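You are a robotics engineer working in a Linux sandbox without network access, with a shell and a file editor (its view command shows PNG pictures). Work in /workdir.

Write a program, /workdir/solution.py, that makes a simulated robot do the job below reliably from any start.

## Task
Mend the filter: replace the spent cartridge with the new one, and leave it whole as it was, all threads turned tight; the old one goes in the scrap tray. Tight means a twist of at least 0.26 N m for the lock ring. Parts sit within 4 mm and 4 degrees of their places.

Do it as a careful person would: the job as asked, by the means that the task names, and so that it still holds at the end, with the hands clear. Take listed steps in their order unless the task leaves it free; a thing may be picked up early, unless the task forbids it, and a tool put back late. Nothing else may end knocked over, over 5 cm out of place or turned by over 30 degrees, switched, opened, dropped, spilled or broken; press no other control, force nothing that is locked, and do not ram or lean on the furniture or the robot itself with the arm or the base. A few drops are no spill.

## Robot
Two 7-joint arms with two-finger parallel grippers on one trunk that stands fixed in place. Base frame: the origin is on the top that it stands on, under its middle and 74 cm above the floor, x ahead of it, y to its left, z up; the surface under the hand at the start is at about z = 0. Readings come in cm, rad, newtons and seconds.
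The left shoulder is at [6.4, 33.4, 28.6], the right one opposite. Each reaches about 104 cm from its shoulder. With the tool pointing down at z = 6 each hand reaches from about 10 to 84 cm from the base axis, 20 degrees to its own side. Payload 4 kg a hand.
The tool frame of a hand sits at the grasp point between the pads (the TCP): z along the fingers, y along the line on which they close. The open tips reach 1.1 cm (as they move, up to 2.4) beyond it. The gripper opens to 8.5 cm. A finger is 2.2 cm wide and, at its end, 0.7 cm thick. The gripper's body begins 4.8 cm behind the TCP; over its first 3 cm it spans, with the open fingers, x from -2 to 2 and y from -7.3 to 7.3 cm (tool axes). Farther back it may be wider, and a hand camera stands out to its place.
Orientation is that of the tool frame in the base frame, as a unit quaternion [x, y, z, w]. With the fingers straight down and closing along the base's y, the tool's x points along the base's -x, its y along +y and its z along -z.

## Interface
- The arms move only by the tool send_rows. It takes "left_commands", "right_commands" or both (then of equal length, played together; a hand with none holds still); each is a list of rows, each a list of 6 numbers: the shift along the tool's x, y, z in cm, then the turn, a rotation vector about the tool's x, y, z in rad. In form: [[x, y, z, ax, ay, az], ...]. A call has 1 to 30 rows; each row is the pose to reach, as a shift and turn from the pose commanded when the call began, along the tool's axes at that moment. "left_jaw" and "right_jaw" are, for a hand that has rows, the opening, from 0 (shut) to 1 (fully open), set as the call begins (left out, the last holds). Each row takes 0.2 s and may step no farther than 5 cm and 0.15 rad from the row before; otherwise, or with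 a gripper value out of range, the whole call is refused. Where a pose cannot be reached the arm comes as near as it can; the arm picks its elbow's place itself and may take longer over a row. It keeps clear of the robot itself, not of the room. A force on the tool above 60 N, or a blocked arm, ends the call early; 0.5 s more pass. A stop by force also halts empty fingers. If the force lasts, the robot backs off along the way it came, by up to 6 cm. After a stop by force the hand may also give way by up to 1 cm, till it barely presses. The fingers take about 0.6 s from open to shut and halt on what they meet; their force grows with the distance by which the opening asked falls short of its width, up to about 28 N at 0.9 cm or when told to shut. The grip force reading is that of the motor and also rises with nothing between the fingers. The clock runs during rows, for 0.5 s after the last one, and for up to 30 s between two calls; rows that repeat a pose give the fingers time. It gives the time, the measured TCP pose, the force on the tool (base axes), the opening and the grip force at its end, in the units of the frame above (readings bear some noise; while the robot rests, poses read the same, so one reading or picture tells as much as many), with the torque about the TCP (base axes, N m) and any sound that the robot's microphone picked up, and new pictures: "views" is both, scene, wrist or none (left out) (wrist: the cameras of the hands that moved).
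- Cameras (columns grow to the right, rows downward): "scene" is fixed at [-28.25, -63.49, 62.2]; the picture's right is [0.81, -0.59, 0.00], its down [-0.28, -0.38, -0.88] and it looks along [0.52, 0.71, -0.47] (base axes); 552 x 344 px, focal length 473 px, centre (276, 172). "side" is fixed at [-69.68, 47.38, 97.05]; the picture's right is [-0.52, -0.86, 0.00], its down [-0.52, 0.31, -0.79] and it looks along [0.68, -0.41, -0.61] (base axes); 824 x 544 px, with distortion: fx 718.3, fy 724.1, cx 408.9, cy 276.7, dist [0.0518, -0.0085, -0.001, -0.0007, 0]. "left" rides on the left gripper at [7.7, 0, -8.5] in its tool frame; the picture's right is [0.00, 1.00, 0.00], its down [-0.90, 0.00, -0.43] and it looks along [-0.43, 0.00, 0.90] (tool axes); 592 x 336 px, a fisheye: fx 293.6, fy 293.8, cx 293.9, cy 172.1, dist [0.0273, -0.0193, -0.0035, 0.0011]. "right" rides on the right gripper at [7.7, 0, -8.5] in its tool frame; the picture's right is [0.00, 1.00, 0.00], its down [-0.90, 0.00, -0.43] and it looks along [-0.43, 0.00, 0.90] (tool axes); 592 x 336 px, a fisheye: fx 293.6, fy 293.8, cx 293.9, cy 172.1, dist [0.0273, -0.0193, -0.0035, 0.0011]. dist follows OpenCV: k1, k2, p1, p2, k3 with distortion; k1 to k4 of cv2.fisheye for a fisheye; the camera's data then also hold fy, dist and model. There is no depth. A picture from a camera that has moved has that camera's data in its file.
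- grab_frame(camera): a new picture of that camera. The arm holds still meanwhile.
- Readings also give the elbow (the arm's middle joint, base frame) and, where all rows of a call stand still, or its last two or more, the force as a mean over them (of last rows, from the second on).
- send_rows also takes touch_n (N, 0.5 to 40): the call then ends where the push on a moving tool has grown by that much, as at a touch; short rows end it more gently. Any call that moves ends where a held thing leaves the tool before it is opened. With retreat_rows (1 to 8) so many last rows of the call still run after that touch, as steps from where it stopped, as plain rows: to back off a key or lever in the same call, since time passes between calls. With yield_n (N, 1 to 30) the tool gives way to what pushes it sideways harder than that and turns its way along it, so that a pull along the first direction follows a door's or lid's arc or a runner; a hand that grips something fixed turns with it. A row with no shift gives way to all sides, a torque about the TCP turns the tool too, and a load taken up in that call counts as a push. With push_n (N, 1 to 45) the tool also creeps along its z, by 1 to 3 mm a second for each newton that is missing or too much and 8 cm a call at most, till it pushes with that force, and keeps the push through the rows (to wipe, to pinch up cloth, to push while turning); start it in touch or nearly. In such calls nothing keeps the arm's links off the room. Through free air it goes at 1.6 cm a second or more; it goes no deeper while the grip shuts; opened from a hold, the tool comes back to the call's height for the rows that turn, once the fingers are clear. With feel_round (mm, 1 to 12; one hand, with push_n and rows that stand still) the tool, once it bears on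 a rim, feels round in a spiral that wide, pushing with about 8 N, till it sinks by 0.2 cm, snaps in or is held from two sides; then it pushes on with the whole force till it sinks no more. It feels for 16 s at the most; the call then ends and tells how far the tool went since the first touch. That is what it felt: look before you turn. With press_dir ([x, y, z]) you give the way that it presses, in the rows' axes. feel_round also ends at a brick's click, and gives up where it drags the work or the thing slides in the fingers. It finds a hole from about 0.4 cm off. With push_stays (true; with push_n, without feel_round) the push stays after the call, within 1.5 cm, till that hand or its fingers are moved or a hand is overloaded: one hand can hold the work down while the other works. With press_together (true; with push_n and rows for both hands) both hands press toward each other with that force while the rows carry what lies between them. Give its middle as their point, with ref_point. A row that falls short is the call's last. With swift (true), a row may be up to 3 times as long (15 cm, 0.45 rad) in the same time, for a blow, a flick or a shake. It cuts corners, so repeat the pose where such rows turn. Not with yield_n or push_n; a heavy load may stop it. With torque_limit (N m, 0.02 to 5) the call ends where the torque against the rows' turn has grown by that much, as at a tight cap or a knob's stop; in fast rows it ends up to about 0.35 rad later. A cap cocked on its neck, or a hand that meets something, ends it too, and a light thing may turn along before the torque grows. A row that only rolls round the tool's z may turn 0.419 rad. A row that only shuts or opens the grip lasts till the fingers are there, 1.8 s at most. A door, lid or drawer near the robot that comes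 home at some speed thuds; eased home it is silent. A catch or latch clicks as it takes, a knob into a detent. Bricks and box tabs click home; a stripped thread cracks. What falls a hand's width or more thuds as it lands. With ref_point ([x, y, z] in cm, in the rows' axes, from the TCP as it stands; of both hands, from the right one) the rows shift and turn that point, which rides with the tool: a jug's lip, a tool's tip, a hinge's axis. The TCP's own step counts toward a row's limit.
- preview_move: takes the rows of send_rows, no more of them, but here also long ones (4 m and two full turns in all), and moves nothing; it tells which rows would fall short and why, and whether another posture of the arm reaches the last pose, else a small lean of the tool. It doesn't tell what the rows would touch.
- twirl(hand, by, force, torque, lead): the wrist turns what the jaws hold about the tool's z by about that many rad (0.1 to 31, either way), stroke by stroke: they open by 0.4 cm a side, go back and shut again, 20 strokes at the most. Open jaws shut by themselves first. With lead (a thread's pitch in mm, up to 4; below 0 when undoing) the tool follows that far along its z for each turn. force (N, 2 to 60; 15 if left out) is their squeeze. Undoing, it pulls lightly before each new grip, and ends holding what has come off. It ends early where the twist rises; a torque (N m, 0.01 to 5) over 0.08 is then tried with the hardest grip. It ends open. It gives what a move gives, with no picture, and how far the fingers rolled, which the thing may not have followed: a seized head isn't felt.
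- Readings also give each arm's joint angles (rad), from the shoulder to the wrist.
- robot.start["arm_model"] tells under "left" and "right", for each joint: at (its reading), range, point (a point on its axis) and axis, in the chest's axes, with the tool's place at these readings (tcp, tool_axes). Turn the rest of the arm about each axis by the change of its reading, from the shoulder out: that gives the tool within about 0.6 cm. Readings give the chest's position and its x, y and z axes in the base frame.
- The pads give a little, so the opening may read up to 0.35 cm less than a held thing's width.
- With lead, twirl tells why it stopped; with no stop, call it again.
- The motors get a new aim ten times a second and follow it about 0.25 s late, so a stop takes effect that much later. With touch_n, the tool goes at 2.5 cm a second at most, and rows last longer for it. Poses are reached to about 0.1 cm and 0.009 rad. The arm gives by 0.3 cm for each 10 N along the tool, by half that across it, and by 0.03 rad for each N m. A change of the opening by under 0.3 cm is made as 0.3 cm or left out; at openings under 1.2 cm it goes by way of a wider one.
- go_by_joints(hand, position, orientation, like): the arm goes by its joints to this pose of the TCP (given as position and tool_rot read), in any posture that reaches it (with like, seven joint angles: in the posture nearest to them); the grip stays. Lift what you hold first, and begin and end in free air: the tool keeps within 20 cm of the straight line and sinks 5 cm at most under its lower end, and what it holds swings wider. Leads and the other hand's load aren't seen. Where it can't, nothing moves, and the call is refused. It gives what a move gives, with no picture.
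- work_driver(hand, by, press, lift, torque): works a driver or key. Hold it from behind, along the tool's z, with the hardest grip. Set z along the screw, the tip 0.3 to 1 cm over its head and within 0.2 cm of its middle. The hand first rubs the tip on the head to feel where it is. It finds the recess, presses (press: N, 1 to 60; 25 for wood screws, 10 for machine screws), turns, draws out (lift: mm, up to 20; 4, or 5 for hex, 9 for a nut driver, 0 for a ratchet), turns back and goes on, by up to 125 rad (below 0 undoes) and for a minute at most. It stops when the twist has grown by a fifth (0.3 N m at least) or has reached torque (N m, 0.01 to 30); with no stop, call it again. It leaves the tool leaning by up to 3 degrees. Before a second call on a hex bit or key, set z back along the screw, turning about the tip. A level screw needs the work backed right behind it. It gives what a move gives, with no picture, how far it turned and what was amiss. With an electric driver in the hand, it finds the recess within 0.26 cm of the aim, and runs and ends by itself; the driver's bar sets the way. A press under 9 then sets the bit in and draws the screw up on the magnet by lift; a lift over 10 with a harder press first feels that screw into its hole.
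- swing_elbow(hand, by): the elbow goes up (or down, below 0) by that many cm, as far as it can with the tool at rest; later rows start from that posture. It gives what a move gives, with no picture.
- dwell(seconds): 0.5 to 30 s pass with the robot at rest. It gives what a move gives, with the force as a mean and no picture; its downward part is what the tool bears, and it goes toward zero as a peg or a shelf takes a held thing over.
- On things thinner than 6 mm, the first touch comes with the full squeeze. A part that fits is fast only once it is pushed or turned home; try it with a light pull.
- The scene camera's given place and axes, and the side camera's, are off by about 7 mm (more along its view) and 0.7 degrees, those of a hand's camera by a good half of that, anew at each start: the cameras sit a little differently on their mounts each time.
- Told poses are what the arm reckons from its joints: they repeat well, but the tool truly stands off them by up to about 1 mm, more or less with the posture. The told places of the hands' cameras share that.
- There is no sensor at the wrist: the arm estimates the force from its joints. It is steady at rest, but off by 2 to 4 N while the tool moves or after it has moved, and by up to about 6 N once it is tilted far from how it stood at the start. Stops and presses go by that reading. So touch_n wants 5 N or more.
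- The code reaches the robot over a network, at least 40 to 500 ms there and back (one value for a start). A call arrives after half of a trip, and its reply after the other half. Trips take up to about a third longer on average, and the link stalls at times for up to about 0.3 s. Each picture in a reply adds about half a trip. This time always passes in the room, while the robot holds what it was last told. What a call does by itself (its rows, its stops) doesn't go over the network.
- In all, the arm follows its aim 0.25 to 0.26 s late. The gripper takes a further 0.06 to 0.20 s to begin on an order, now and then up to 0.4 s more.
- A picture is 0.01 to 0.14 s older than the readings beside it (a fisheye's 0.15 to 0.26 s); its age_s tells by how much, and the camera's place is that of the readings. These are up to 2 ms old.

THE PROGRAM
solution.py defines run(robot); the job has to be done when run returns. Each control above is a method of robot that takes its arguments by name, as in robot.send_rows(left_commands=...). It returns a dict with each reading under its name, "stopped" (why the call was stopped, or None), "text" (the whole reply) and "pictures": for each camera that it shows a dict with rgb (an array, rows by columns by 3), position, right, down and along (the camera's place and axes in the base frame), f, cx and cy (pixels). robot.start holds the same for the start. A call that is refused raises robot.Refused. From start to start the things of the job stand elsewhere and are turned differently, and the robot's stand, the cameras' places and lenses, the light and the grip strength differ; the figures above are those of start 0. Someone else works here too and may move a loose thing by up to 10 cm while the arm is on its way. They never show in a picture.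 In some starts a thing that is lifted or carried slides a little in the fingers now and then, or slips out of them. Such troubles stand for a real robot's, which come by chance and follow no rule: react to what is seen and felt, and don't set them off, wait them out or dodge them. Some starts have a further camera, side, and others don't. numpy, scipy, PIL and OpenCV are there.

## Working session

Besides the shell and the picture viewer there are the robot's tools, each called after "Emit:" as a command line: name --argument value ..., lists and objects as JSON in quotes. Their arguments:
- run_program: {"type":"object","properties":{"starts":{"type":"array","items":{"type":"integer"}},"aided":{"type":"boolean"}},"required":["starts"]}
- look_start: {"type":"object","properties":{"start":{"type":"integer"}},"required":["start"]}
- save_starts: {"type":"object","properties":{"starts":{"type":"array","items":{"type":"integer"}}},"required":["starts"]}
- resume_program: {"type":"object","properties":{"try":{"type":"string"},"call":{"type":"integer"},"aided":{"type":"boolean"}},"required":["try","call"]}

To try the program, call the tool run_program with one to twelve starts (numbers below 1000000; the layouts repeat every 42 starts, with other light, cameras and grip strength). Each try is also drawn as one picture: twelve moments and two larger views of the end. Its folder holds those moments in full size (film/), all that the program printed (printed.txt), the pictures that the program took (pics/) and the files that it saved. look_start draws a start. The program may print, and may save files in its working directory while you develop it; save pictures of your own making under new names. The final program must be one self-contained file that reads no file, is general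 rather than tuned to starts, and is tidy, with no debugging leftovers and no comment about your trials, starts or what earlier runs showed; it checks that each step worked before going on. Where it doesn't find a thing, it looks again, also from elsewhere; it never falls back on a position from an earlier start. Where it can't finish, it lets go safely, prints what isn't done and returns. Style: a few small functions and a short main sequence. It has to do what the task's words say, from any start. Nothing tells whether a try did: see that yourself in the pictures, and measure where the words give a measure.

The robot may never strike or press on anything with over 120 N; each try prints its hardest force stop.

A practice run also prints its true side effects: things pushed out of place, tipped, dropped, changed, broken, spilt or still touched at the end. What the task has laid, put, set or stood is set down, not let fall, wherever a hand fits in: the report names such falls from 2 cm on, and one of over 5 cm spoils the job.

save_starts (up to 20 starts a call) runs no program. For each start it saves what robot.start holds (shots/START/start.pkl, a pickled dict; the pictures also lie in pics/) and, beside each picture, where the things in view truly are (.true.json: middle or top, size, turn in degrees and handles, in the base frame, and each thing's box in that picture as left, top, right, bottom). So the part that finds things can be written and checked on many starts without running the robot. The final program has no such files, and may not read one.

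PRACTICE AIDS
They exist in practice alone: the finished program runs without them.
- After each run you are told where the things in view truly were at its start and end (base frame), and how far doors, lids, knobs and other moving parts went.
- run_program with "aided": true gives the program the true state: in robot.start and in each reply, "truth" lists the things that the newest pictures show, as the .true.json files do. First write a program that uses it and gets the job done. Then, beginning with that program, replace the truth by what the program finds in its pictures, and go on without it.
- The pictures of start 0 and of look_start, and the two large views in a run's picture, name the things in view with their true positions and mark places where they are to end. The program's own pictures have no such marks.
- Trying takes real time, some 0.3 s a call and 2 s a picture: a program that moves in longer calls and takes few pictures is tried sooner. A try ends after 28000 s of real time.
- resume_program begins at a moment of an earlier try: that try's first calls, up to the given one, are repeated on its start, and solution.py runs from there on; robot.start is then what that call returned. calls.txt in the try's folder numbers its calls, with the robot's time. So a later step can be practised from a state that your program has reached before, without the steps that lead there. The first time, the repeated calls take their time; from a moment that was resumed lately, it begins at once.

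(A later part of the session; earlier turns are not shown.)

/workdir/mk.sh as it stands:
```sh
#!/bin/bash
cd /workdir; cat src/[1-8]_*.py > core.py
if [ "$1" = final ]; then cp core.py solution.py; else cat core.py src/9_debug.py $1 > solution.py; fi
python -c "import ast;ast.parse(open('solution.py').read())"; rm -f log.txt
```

```bash
cd /workdir && cat src/2_vision.py; cat src/9_debug.py; cat res2.py; cat sub.py
```

```text
# ---------------------------------------------------------------- seeing

TONES = np.array([[1 / 3, 1, 1], [1 / 3, 0, -2], [1 / 3, -1, 1]])


class View:
    """A picture of a hand's fisheye camera as tones: the logarithms of brightness, warmth (red over blue)
    and redness (red and blue over green), each counted from that of the wooden table."""

    def __init__(self, picture, mount, wood=None):
        self.picture = picture
        self.focal = np.array([picture['f'], picture.get('fy', picture['f'])])
        self.middle = np.array([picture['cx'], picture['cy']])
        self.set_mount(mount)
        smooth = cv2.GaussianBlur(picture['rgb'].astype(np.float32), (0, 0), 0.8)
        self.tones = (np.log(smooth + 8) @ TONES).astype(np.float32)
        if wood is None:
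            below = self.sample(level(self.eye, 16, 0.5, 0)).reshape(-1, 3)
            wood = np.median(below[below[:, 1] > np.nanmedian(below[:, 1]) - 0.1], 0)
        self.wood = wood
        self.tones -= wood

    def set_mount(self, mount):
        """Corrects the camera's told place by a shift and a turn along its own axes."""
        told = np.array([self.picture[k] for k in ('right', 'down', 'along')]).T
        self.axes = told @ Rot.from_rotvec(mount[3:]).as_matrix()
        self.eye = self.picture['position'] + told @ mount[:3]

    def bend(self, angle):
        return angle * (1 + sum(k * angle ** (2 * i + 2) for i, k in enumerate(self.picture['dist'])))

    def pixels(self, points):
        local = (points - self.eye) @ self.axes
        radius = np.maximum(np.linalg.norm(local[..., :2], axis=-1), 1e-9)
        angle = np.arctan2(radius, local[..., 2])
        bent = np.where(angle < 1.3, self.bend(angle), 9.0)
        return local[..., :2] * (bent / radius)[..., None] * self.focal + self.middle

    def rays(self, pixels):
        flat = (pixels - self.middle) / self.focal
        bent = np.maximum(np.linalg.norm(flat, axis=-1), 1e-9)
        angles = np.linspace(0, 1.3, 400)
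        angle = np.interp(bent, self.bend(angles), angles)
        local = np.concatenate([flat * (np.sin(angle) / bent)[..., None], np.cos(angle)[..., None]], -1)
        return local @ self.axes.T

    def sample(self, points):
        """The tones at a 2-d array of points; NaN outside of the picture."""
        return cv2.remap(self.tones, self.pixels(points).astype(np.float32), None, cv2.INTER_LINEAR,
                         borderValue=(np.nan,) * 3)


def likeness(tone, colour):
    """From 0 to 1: how near the tones are to a colour, whatever the light on it."""
    light, warm, red = np.moveaxis(tone, -1, 0)
    distance = np.hypot((warm - colour.warm) / colour.spread, (red - colour.red) / 0.13)
    return np.nan_to_num(np.exp(-distance ** 2)) * (light > -0.9)


def is_wood(tone):
    light, warm, red = np.moveaxis(tone, -1, 0)
    return (light > -0.9) & (warm > -0.24) & (warm < 0.18) & (np.abs(red) < 0.15)


def is_red(tone):
    return (tone[..., 2] > 0.3) & (tone[..., 1] > 0)


def outline(part, pose, eye):
    """Points on a part's round outline as seen from the eye, with their outward and onward directions."""
    axis, outward = tilt(pose).apply(UP), tilt(pose).apply([heading(a) for a in range(0, 360, 4)])
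    top = pose[:3] + axis * part.edge + outward * part.radius
    wall_shows = ((eye - top) * outward).sum(1) > 0
    return top - np.outer(wall_shows, axis) * part.wall, outward, np.cross(axis, outward)


def edges(view, part, pose, span):
    """The pixels where the picture has an edge near the outline, and which of them can be trusted."""
    points, outward, _ = outline(part, pose, view.eye)
    steps, pitch = np.linspace(-span - 0.3, span + 0.3, 71, retstep=True)
    tone = view.sample(points[:, None] + outward[:, None] * steps[:, None])
    blur = max(0.04, span / 10) / pitch
    shades = np.exp(tone @ np.linalg.inv(TONES))
    slope = ndimage.gaussian_filter1d(shades / shades.mean(1, keepdims=True), blur, 1, 1, mode='nearest')
    size = np.nan_to_num(np.linalg.norm(slope, axis=-1)) * blur * 2.5
    like = likeness(tone, part.colour)
    inside, outside = (np.roll(like, int(way * max(0.2, span / 5) / pitch), 1) for way in (1, -1))
    merit = np.tanh(2 * size) * (0.1 + inside) * (1.5 - outside) * np.exp(-(steps / span) ** 2 / 2)
    peaks = (size > np.roll(size, 1, 1)) & (size >= np.roll(size, -1, 1)) & (np.abs(steps) <= span)
    rows, best = np.arange(len(points)), np.argmax(merit * peaks, 1)
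    before, peak, after = (size[rows, best + i] for i in (-1, 0, 1))
    shift = (after - before) / np.maximum(2 * (2 * peak - before - after), 1e-6)
    found = points + outward * (steps[best] + np.clip(shift, -1, 1) * pitch)[:, None]
    return view.pixels(found), peaks[rows, best] & (peak > 0.05) & (inside[rows, best] > 0.15)


def misses(view, part, pose, pixels):
    """By how much the lines of sight through these pixels miss the outline."""
    points, _, onward = outline(part, pose, view.eye)
    normal = np.cross(view.rays(pixels), onward)
    return ((points - view.eye) * normal).sum(1) / np.linalg.norm(normal, axis=1)


def fit(views, part, guess, doubt, spans=(0.5, 0.25, 0.15)):
    """The place and lean that fit the outline best, and the share of the outline that was seen there.
    Entries of the guess and its doubt beyond the fifth are a correction of the camera's mount."""
    guess, doubt = np.array(guess, float), np.array(doubt, float)
    state = np.zeros(len(guess))

    def errors(state):
        values = guess + state * doubt
        for view in views if len(values) > 5 else ():
            view.set_mount(values[5:])
        gaps = [misses(view, part, values, pixels)[good] for view, (pixels, good) in zip(views, seen)]
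        scaled = np.concatenate(gaps) / (span / 6)
        return np.r_[np.sign(scaled) * np.sqrt(np.log1p(scaled ** 2)), state]

    for span in spans:
        seen = [edges(view, part, guess + state * doubt, span) for view in views]
        state = least_squares(errors, state, max_nfev=12).x
        left = errors(state)[:-len(state)]
    return guess + state * doubt, (np.abs(left) < 1.5).sum() / (90 * len(views))


def edge_flow(tone):
    """A complex number for each cell: up to 1 in size on an edge, at twice the angle of the edge's normal."""
    slope = np.nan_to_num(sum(ndimage.gaussian_filter(tone, (1, 1, 0), order) * unit
                              for order, unit in (((1, 0, 0), 1), ((0, 1, 0), 1j))))
    return (slope ** 2).sum(-1) / ((np.abs(slope) ** 2).sum(-1) + 0.03 ** 2)


def mean_under(image, mask, normal=0):
    """The mean of an image under a mask laid at each cell; of an edge flow, its share along this normal."""
    return fftconvolve(image, (mask * np.exp(-2j * normal))[::-1, ::-1] / mask.sum(), 'same').real


def search(view, part, near, half, z):
    """How well and where the picture shows the part about this place, with its underside at this height."""
    cell = 0.15 if part.radius < 5 else 0.25
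    grid = level(near, half + part.radius + 1, cell, z + part.edge)
    tone = view.sample(grid)
    around = level((0, 0), cell * round((part.radius + 1) / cell), cell, 0) @ [1, 1j, 0]
    rim = np.exp(-((np.abs(around) - part.radius) / cell) ** 2)
    face = (np.abs(around) < part.radius) & (np.abs(around) > part.radius * 0.65)
    score = np.maximum(mean_under(edge_flow(tone), rim, np.angle(around)), 0)
    score *= mean_under(likeness(tone, part.colour), face) * (from_place(near, grid) < half)
    best = np.unravel_index(np.argmax(score), score.shape)
    return score[best], np.r_[grid[best][:2], z, 0, 0]


def search_toppled(view, part, near, half, z):
    """A cartridge on its side shows two straight flanks, and its band between two stretches of its own colour."""
    grid, around = level(near, half + 5, 0.2, z + part.grip), level((0, 0), 4.4, 0.2, 0)
    flow, top = edge_flow(view.sample(grid)), view.sample(grid + UP * 1.7)
    coloured, banded = likeness(top, part.colour), likeness(top, part.band)
    found = []
    for turn in range(0, 360, 8):
        along, across = around @ heading(turn), np.abs(around @ heading(turn + 90))
        flanks = np.exp(-((across - 2.1 - 0.07 * along) / 0.3) ** 2) * (np.abs(along + 1) < 3)
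        score = mean_under(flow, flanks, np.radians(turn + 90)).clip(0) * (from_place(near, grid) < half)
        for image, start, end in ((coloured, -3.6, 0), (banded, 0.5, 1.4), (coloured, 1.8, 2.6)):
            score *= np.sqrt(mean_under(image, (along > start) & (along < end) & (across < 1.2)).clip(0))
        best = np.unravel_index(np.argmax(score), score.shape)
        found.append((score[best], *at(grid[best], z), 0, 0, turn))
    score, *pose = max(found)
    return score, np.array(pose)


def unevenness(view, part, pose):
    """How the brightness varies across the border of a part's top, all round. An inner edge raises it."""
    circles = [tilt(pose).apply([heading(a) * radius + UP * part.edge for a in range(0, 360, 10)])
               for radius in part.radius - np.linspace(0.25, 0.75, 6)]
    return np.ptp(view.sample(pose[:3] + circles)[..., 0], axis=0)


def is_empty_neck(view, pose):
    return abs(pose[2] - NEW.seat) < 4 and np.percentile(unevenness(view, NEW, pose), 65) > 0.11


def has_knob(view, part, pose):
    """Tells the lid, by its blue knob, from the sieve."""
    top = pose[:3] + tilt(pose).apply(UP) * (part.edge - LID.edge + KNOB_TOP)
    return np.median(view.sample(top + level((0, 0), 0.8, 0.4, 0))[..., 1]) < PALE.warm - 2 * PALE.spread


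def turn_of(view, part, pose):
    """The direction of a part's tab or spokes, or NaN if the marks by which it is known don't show."""
    if part in (LID, SIEVE) and has_knob(view, part, pose) != (part is LID):
        return np.nan
    if part is NEW and is_empty_neck(view, pose):
        return np.nan
    if not part.spokes:
        return 0.0
    count, height, start, end, beside, contrast = part.spokes
    along, across = np.meshgrid(np.linspace(start, end, 12), np.linspace(-beside, beside, 19))
    patch = np.stack([along, across, np.full_like(along, height)], -1).reshape(-1, 3)
    points = np.array([(tilt(pose) * about_vertical(angle)).apply(patch) for angle in range(360)])
    profile = view.sample(pose[:3] + points)[..., 0].reshape(360, 19, 12).mean(2)
    sharpness = np.sqrt(np.nan_to_num(np.diff(profile) ** 2) @ np.hanning(20)[1:-1]).reshape(count, -1).mean(0)
    sharpness = ndimage.gaussian_filter1d(sharpness, 6 / count, mode='wrap')
    return float(np.argmax(sharpness)) if sharpness.max() - np.median(sharpness) > contrast else np.nan


def settle(view, part, pose, z):
    """Takes a pose as level at this height, if it is so within what one picture can tell."""
    top = pose[:3] + tilt(pose).apply(UP) * part.edge
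    sight = top - view.eye
    if tilt(pose).magnitude() > 0.4 / part.radius or abs(pose[2] - z) > 0.1 * np.linalg.norm(sight) / part.radius:
        return pose
    return np.r_[at(top + sight * (z + part.edge - top[2]) / sight[2], z), 0, 0]


def locate(view, part, near, half, z, least_score=0.25):
    """The part's pose, if the picture shows it about here with its underside at this height."""
    if part.lying:
        score, pose = search_toppled(view, part, near, half, z)
        return pose if score > 0.78 * least_score else None
    score, guess = search(view, part, near, half, z)
    if score < least_score:
        return None
    flat, flat_share = fit([view], part, guess, (0.5, 0.5, 0, 0, 0))
    free, free_share = fit([view], part, guess, (0.5, 0.5, 1, 0.1, 0.1), (0.8, 0.5, 0.25, 0.15))
    if max(flat_share, free_share) < 0.45:
        return None
    pose = flat if flat_share > 0.75 * free_share or free[2] < -0.3 else settle(view, part, free, z)
    return np.r_[pose, turn_of(view, part, pose)]


def recognise(view, part, near, half, z):
    """The part's pose, if the picture clearly shows both its outline and its marks."""
    pose = locate(view, part, near, half, z, 0.45)
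    return pose if pose is not None and np.isfinite(pose[5]) and abs(pose[2] - z) < 3 else None


def locate_tray(view, near):
    """The middle of the red tray's floor, or None."""
    grid = level(near, 24, 0.25, TRAY_RIM)
    labels, count = ndimage.label(ndimage.binary_opening(is_red(view.sample(grid)), np.ones((3, 3))))
    found = []
    for label in range(1, count + 1):
        middle, sides, _ = cv2.minAreaRect(grid[labels == label][:, :2].astype(np.float32))
        if 10 < min(sides) < 13.5 and 12 < max(sides) < 15.5:
            found.append(at(middle, TRAY_FLOOR))
    return min(found, key=lambda place: from_place(near, place), default=None)

# ---------------------------------------------------------------- development logging
import pickle, sys, time, re, os
np.set_printoptions(precision=2, suppress=True, linewidth=200)
_TRUE = {'lid': ('filter lid', 2.0), 'sieve': ('grit sieve', 1.0), 'lock ring': ('lock ring', 0.9), 'new cartridge': ('new cartridge', 4.3), 'spent cartridge': ('spent cartridge', 4.3), 'filter': ('water filter', 8.6)}
_D = {'n': 0, 'T': {}, 'log': open('log.txt', 'w'), 'rd': None}
def _log(*a): print('%6.1f' % _D['rd']['time'], *a, file=_D['log'], flush=True)
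def _true(part):
    n, half = _TRUE[part.name]; t = _D['T'].get(n)
    if not t: return None
    c = np.array(t['centre']) - UP * (2.2 if part.lying else half)
    if part is BODY: c = c + heading(t['yaw'] + 90) * 1.5
    return c, t
_call = Hand.call
def _c(self, method, **o):
    _D['rd'] = self.readings
    s = _call(self, method, **o)
    if s or method == 'twirl': _log('  stop', method, self.name, self.position, 'w', self.width, (s or '')[:90], self.readings.get('fingers rolled') if method == 'twirl' else '')
    return s
Hand.call = _c
_look = Hand.look
def _l(self):
    v = _look(self); _D['n'] += 1
    pic = dict(v.picture); rgb = pic.pop('rgb'); truth = self.readings.get('truth') or []
    _D['T'] = {t['name']: t for t in truth}
    f = sys._getframe(1); tag = f.f_code.co_name; part = f.f_locals.get('part') or getattr(f.f_locals.get('way'), 'part', None)
    name = 'v%03d_%s_%s_%s' % (_D['n'], self.name, tag.replace('_', ''), part.name[:3] if part else 'x')
    pickle.dump({'pic': pic, 'png': cv2.imencode('.png', rgb)[1], 'p': self.position, 'q': self.rotation.as_quat(), 'yaw': self.yaw, 'truth': truth, 'w': self.width, 'hand': self.name, 'mount': self.mount, 'wood': self.wood}, open(name + '.pkl', 'wb'))
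    return v
Hand.look = _l
_let = Hand.let_go
def _lg(self):
    if self.width > 0.5 and self.read('finger_force') > 3: _log('  LETGO', self.name, self.position, 'w', self.width, 'force', self.read('finger_force'))
    _let(self)
Hand.let_go = _lg
_note = Scene.note
def _n(self, part, pose):
    _note(self, part, pose); t = _true(part)
    _log('  v%03d' % _D['n'], part.name[:3] + ('-lying' if part.lying else ''), pose[:3], 'tilt %.0f turn %.0f' % (np.degrees(tilt(pose).magnitude()), pose[5]), *(('err', pose[:3] - t[0], 'tilt', t[1]['tilt'], 'yaw', t[1]['yaw'], 'BAD' * int(np.linalg.norm(pose[:3] - t[0]) > 0.5)) if t else ()))
Scene.note = _n
_reaches = Hand.reaches
def _r(self, poses):
    _D['pv'] = _D.get('pv', 0) + 1
    return _reaches(self, poses)
Hand.reaches = _r
_choose = choose
def choose(scene, part, where):
    _D['pv'] = 0; w = _choose(scene, part, where)
    if w:
        room = min(scene.plan.room(part, scene.poses[part][None, :3], w.yaw, w.lean, w.opening)[0], scene.plan.room(part, w.goal[None], w.end_yaw, w.lean, w.opening)[0])
        _log('WAY', part.name, where, w.hand.name, 'yaw', w.yaw, w.end_yaw, 'pitch', '0' if not any(w.lean) else '%g,%g' % w.lean[:2], 'w', w.width, 'goal', w.goal, 'room %.1f' % room, 'previews', _D['pv'])
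    else: _log('NOWAY', part.name, where, _D['pv'])
    return w
_hang = hang
def hang(way):
    h = _hang(way); t = _true(way.part); g = UP * grip_height(way.part, way.lean)
    _log('  hang', way.part.name[:3], 'used', (g - h).round(2) + 0., *(('true', t[0] - way.hand.position + g, t[1]['tilt']) if t else ()))
    return h
_stroke = stroke
def stroke(way):
    t = _stroke(way); _log('TWISTS %.2f' % t); return t
# emulated slips (practice only): DROPS = [(part name, goal kind, segment, fraction)]
DROPS = []
_move = Hand.move
def _m(self, position, yaw=None, lean=UPRIGHT, step=3.0, **options):
    f = sys._getframe(1); names = []; part = way = None
    while f:
        names.append(f.f_code.co_name)
        if f.f_code.co_name in ('pick', 'set_down') and part is None: way = f.f_locals['way']; part = way.part; top = f.f_code.co_name
        f = f.f_back
    if DROPS and part is not None and 'reach_for' not in names:
        if top == 'pick': _D['seg'] = 0
        else: _D['seg'] = _D.get('seg', 0) + 1
        name, to_filter, seg, frac = DROPS[0]
        if part.name.startswith(name) and (way.goal[2] > 5) == to_filter and seg == _D['seg']:
            DROPS.pop(0); y0 = self.yaw; l0 = self.lean
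            p = self.position + (position - self.position) * frac
            self.go(p, y0 + ((y0 if yaw is None else yaw) - y0) * frac, l0)
            d = (position - p); d = d / max(np.linalg.norm(d), 1e-6) * min(np.linalg.norm(d), 6)
            self.send(self.rows_to([np.r_[p + d * k / 3, self.yaw, l0] for k in (1, 2, 3)]), self.width + 1.0)
            self.grip(0); _log('  DROPPED', part.name, p)
            return 'the held thing left the tool (emulated)'
    return _move(self, position, yaw, lean, step, **options)
Hand.move = _m
_init = Scene.__init__
PLANS = {}
def _i(self, robot):
    _init(self, robot)
    key = int(re.findall(r'start(\d+)', os.getcwd())[-1]) if re.findall(r'start(\d+)', os.getcwd()) else None
    DROPS.extend(PLANS.get(key, PLANS.get('all', [])))
Scene.__init__ = _i
"""python res2.py RUN TIME [STEPS] > x.py : a run() that takes up the job at step STEP with what was known at TIME"""
import sys,re,base64,zlib; from load import *; from core import *
run,upto,step=sys.argv[1],float(sys.argv[2]),eval(sys.argv[3])
fs=sorted(glob.glob(f'runs/{run}/v*.pkl')); M={}; first={}
for f in fs:
    d=load(f); M[d['hand']]=(d['mount'].tolist(),d['wood'].tolist()); first.setdefault(d['hand'],d)
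names={'lid':'LID','sie':'SIEVE','loc':'RING','new':'NEW','spe':'SPENT','fil':'BODY'}
notes=[]
for l in open(f'runs/{run}/log.txt'):
    m=re.match(r'\s*([\d.]+)\s+v\d+ (\w\w\w)\S* \[(.*?)\] tilt \d+ turn (\S+)',l)
    if m and float(m[1])<=upto: notes.append((names[m[2]],[float(x) for x in m[3].split()]+[0,0,float(m[4])]))
class H:
    def __init__(s,side): s.shoulder=np.array([6.4,33.4*side,28.6])
P={BODY:np.array(notes[1][1]),NEW:np.array(next(p for n,p in notes if n=='NEW'))}
views=[View(first[h]['pic'],np.array(M[h][0]),np.array(M[h][1],np.float32)) for h in ('right','left')]
free=Plan(views,[H(-1),H(1)],P).free.astype(np.float16)
tray=locate_tray(views[1],P[BODY])
print('''
import base64, zlib
_run = run
def run(robot):
    robot.start.setdefault('arm_model', {k: {'point': [[0, 0, 0], [6.3, 33.4 * s, 0]]} for k, s in (('left', 1), ('right', -1))})
    if 'chest position' not in robot.start: robot.start.update(robot.dwell(seconds=0.5))
    def survey(job):
        _D['rd'] = job.left.readings; M = %r
        for h in job.hands: h.mount, h.wood = np.array(M[h.name][0]), np.array(M[h.name][1], np.float32)
        for n, p in %r: _note(job, globals()[n], np.array(p))
        job.plan = Plan.__new__(Plan); job.plan.poses = job.poses; job.tray = np.array(%r)
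        job.plan.free = np.frombuffer(zlib.decompress(base64.b64decode(%r)), np.float16).reshape(%r).astype(float)
        job.busy = min(job.hands, key=lambda h: abs(h.position[1]))
    def first(job):
        _, step, *args = keep[0]
        if step is transfer:
            part = args[0]
            if job.busy.width < 8: job.poses[part] = np.r_[job.busy.position[:2], np.zeros(4)]
            job.busy.let_go(); form = job.seek(part); saved = job.poses.pop(part); sk = job.seek
            def once(p, *a):
                job.seek = sk; job.poses[p] = saved; return form
            job.seek = once
    keep = [STEPS[i] for i in %r]
    STEPS[:] = [('survey', survey), ('first', first)] + keep
    _run(robot)
''' % (M,notes,tray.tolist(),base64.b64encode(zlib.compress(free.tobytes())),free.shape,step))
def sub(f,a,b):
    f='/workdir/src/'+[n for n in __import__('os').listdir('/workdir/src') if n.startswith(str(f))][0]
    s=open(f).read(); assert s.count(a)==1,(f,a,s.count(a)); open(f,'w').write(s.replace(a,b))
```

```bash
cd /workdir && cat runs/069_start300/printed.txt; echo; cat runs/069_start308/printed.txt; ls runs/069_start300; sed -n 120,260p runs/069_start300/calls.txt | cut -c1-200
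```

```text
Looking again: the new cartridge is not in the fingers
Looking again: the new cartridge is not in the fingers
Looking again: stopped in row 21 (left hand): the held thing left the tool; the commanded pose is now the measured one
Looking again: stopped in row 10 (left hand): the force on the tool changed by as much as was asked; the commanded pose now lies on the row's line, as far along as the tool got
Looking again: the new cartridge is not where it was
Looking again: the new cartridge is not where it was
Looking again: the new cartridge has moved
Stopped: the new cartridge could not be put in the filter. Not done: put the new cartridge in; put the lock ring on; turn the lock ring tight; put the sieve back; put the lid back

Looking again: the lid did not come down in its place
Looking again: the new cartridge is not in the fingers
Looking again: the pose is out of reach
Stopped: the pose is out of reach. Not done: put the new cartridge in; put the lock ring on; turn the lock ring tight; put the sieve back; put the lid back
calls.txt
film
film.png
pics
printed.txt
solution.py
120 330.9 s send_rows
121 333.5 s send_rows
122 334.9 s send_rows
123 336.5 s send_rows
124 338.5 s send_rows
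125 338.6 s grab_frame
126 341.2 s send_rows
127 348.0 s go_by_joints
128 353.2 s go_by_joints
129 353.3 s preview_move
130 353.4 s grab_frame
131 356.7 s send_rows
132 356.8 s grab_frame
133 363.3 s send_rows
134 363.4 s grab_frame
135 366.1 s send_rows
136 366.2 s grab_frame
137 368.9 s send_rows
138 370.4 s send_rows
139 372.8 s send_rows
140 374.2 s send_rows
141 375.8 s send_rows
142 377.2 s send_rows
143 378.6 s send_rows
144 380.4 s send_rows
145 381.6 s send_rows
146 384.2 s go_by_joints
147 384.3 s grab_frame
148 394.9 s go_by_joints
149 395.0 s preview_move
150 397.4 s send_rows
151 397.5 s grab_frame
152 406.7 s send_rows
153 406.8 s grab_frame
154 410.7 s send_rows
155 412.3 s send_rows
156 414.5 s send_rows
157 417.3 s send_rows
158 420.1 s send_rows
159 420.1 s grab_frame
160 428.7 s send_rows
161 430.3 s send_rows
162 432.7 s send_rows
163 434.5 s send_rows
164 436.1 s send_rows
165 439.4 s go_by_joints
166 439.5 s grab_frame
167 443.5 s go_by_joints
168 443.6 s preview_move
169 448.4 s go_by_joints
170 448.5 s preview_move
171 451.5 s go_by_joints
172 451.6 s preview_move
173 454.8 s send_rows
174 454.9 s grab_frame
175 464.1 s send_rows
176 464.2 s grab_frame
177 468.3 s send_rows
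178 469.9 s send_rows
179 472.3 s send_rows
180 475.1 s send_rows
181 477.9 s send_rows
182 478.0 s grab_frame
183 488.9 s send_rows
184 491.4 s send_rows
185 492.8 s send_rows
186 494.4 s send_rows
187 496.0 s send_rows
188 496.1 s grab_frame
189 499.2 s send_rows
190 506.3 s go_by_joints
191 506.4 s preview_move
192 506.5 s grab_frame
193 509.5 s send_rows
194 509.6 s grab_frame
195 519.0 s send_rows
196 519.1 s grab_frame
197 523.0 s send_rows
198 525.1 s send_rows
199 527.5 s send_rows
200 530.7 s send_rows
201 533.5 s send_rows
202 538.4 s send_rows
203 540.0 s send_rows
204 541.6 s send_rows
205 543.4 s send_rows
206 548.2 s go_by_joints
207 548.2 s grab_frame
208 555.0 s go_by_joints
209 555.1 s preview_move
210 559.9 s go_by_joints
211 560.0 s preview_move
212 560.0 s preview_move
213 563.6 s go_by_joints
214 563.7 s preview_move
215 566.2 s send_rows
216 566.3 s grab_frame
217 574.4 s send_rows
218 576.6 s send_rows
219 578.2 s send_rows
220 587.2 s go_by_joints
221 587.3 s grab_frame
222 599.4 s go_by_joints
223 604.9 s go_by_joints
224 605.0 s preview_move
225 605.0 s grab_frame
226 608.0 s send_rows
227 608.1 s grab_frame
228 614.3 s go_by_joints
229 614.4 s grab_frame
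230 621.4 s go_by_joints
231 628.6 s go_by_joints
232 628.6 s grab_frame
233 631.8 s go_by_joints
234 631.9 s preview_move
235 632.0 s grab_frame
236 634.3 s send_rows
237 634.4 s grab_frame
238 642.4 s go_by_joints
239 642.5 s grab_frame
240 654.0 s go_by_joints
241 659.5 s go_by_joints
242 659.6 s preview_move
243 659.7 s grab_frame
244 661.9 s send_rows
245 662.0 s grab_frame
246 667.8 s go_by_joints
247 667.9 s grab_frame
248 674.9 s go_by_joints
249 682.1 s go_by_joints
250 682.2 s grab_frame
251 690.9 s go_by_joints
252 702.1 s go_by_joints
253 702.2 s grab_frame
254 713.7 s go_by_joints
```

```bash
cd /workdir; ls runs/069_start300/pics | tail -40; python - <<'E'
import cv2,glob,numpy as np
fs=sorted(glob.glob('runs/069_start300/pics/*.png'))[-15:]
print(fs)
ims=[cv2.imread(f) for f in fs]
for f,i in zip(fs,ims): cv2.putText(i,f.split('/')[-1],(5,20),0,0.6,(0,0,255),2)
ims=[cv2.resize(i,(592,336)) for i in ims]
cv2.imwrite('m300.png',np.vstack([np.hstack(ims[k:k+3]) for k in range(0,15,3)]))
E
```

```text
215_left.json
215_left.png
222_left.json
222_left.png
226_left.json
226_left.png
228_left.json
228_left.png
231_left.json
231_left.png
243_left.json
243_left.png
252_left.json
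252_left.png
258_left.json
258_left.png
262_right.json
262_right.png
264_right.json
264_right.png
267_right.json
267_right.png
270_left.json
270_left.png
273_left.json
273_left.png
275_left.json
275_left.png
277_left.json
277_left.png
282_right.json
282_right.png
284_right.json
284_right.png
286_right.json
286_right.png
289_left.json
289_left.png
293_right.json
293_right.png
['runs/069_start300/pics/243_left.png', 'runs/069_start300/pics/252_left.png', 'runs/069_start300/pics/258_left.png', 'runs/069_start300/pics/262_right.png', 'runs/069_start300/pics/264_right.png', 'runs/069_start300/pics/267_right.png', 'runs/069_start300/pics/270_left.png', 'runs/069_start300/pics/273_left.png', 'runs/069_start300/pics/275_left.png', 'runs/069_start300/pics/277_left.png', 'runs/069_start300/pics/282_right.png', 'runs/069_start300/pics/284_right.png', 'runs/069_start300/pics/286_right.png', 'runs/069_start300/pics/289_left.png', 'runs/069_start300/pics/293_right.png']
```

View /workdir/m300.png

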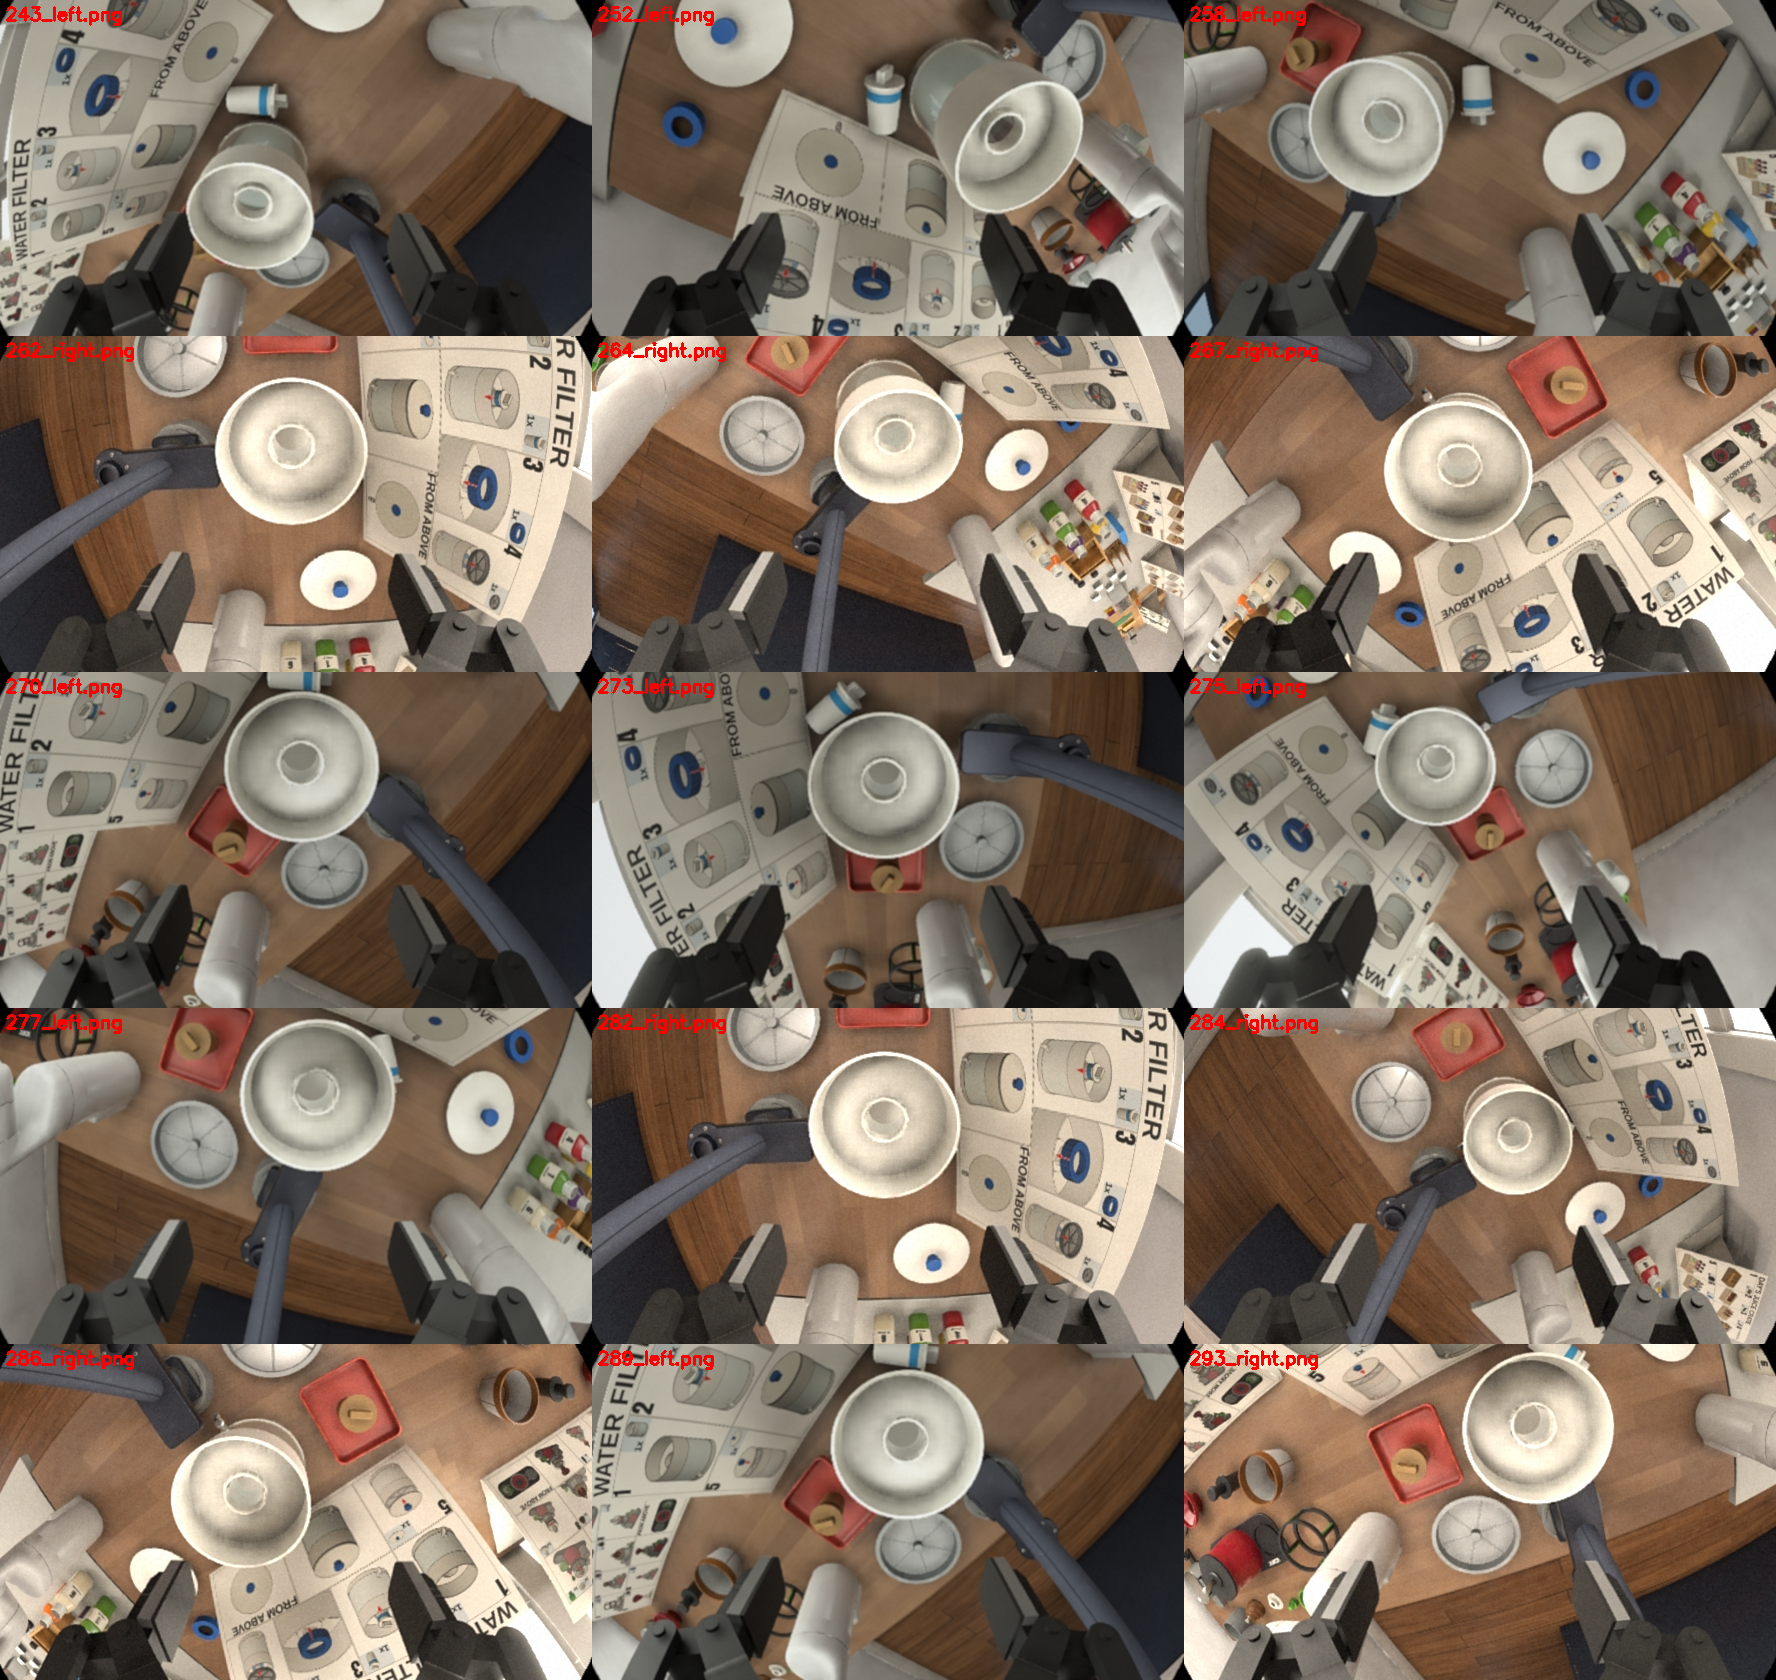

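```bash
cd /workdir && ./mk.sh final && cat load.py; cat runs/069_start300/pics/258_left.json; ls runs/069_start300/pics | grep png | tr '\n' ' '
```

```text
import pickle, glob, cv2, numpy as np
def load(f):
    d = pickle.load(open(f, 'rb'))
    d['pic']['rgb'] = cv2.imdecode(d['png'], 1)
    d['T'] = {t['name']: t for t in d['truth'] or []}
    d['f'] = f
    return d
def save(path, ims, cols):
    h = max(i.shape[0] for i in ims); w = max(i.shape[1] for i in ims)
    M = np.zeros(((len(ims) + cols - 1) // cols * h, cols * w, 3), np.uint8)
    for k, i in enumerate(ims):
        i = np.nan_to_num(i).clip(0, 255).astype(np.uint8)
        if i.ndim == 2: i = np.dstack([i] * 3)
        M[k // cols * h:k // cols * h + i.shape[0], k % cols * w:k % cols * w + i.shape[1]] = i
    cv2.imwrite(path, M[..., ::-1])
{"position": [29.67, -1.0, 44.43], "right": [0.5495, -0.8355, -0.0007], "down": [-0.7552, -0.4971, 0.4273], "along": [-0.3573, -0.2343, -0.9042], "f": 293.6, "cx": 293.9, "cy": 172.1, "fy": 293.8, "dist": [0.0273, -0.0193, -0.0035, 0.0011], "model": "fisheye", "age_s": 0.173}000_left.png 000_right.png 000_scene.png 000_side.png 003_right.png 006_right.png 008_right.png 011_right.png 013_right.png 016_right.png 020_left.png 023_left.png 025_left.png 028_left.png 030_left.png 033_left.png 037_left.png 040_left.png 042_left.png 050_left.png 058_left.png 062_left.png 069_right.png 071_right.png 074_right.png 081_right.png 089_right.png 093_right.png 097_right.png 100_right.png 102_right.png 111_right.png 118_right.png 122_right.png 126_left.png 130_right.png 132_right.png 134_right.png 137_right.png 139_right.png 145_right.png 152_right.png 158_left.png 160_left.png 162_left.png 164_left.png 176_left.png 181_left.png 183_left.png 190_left.png 198_left.png 206_left.png 209_left.png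 215_left.png 222_left.png 226_left.png 228_left.png 231_left.png 243_left.png 252_left.png 258_left.png 262_right.png 264_right.png 267_right.png 270_left.png 273_left.png 275_left.png 277_left.png 282_right.png 284_right.png 286_right.png 289_left.png 293_right.png 
```

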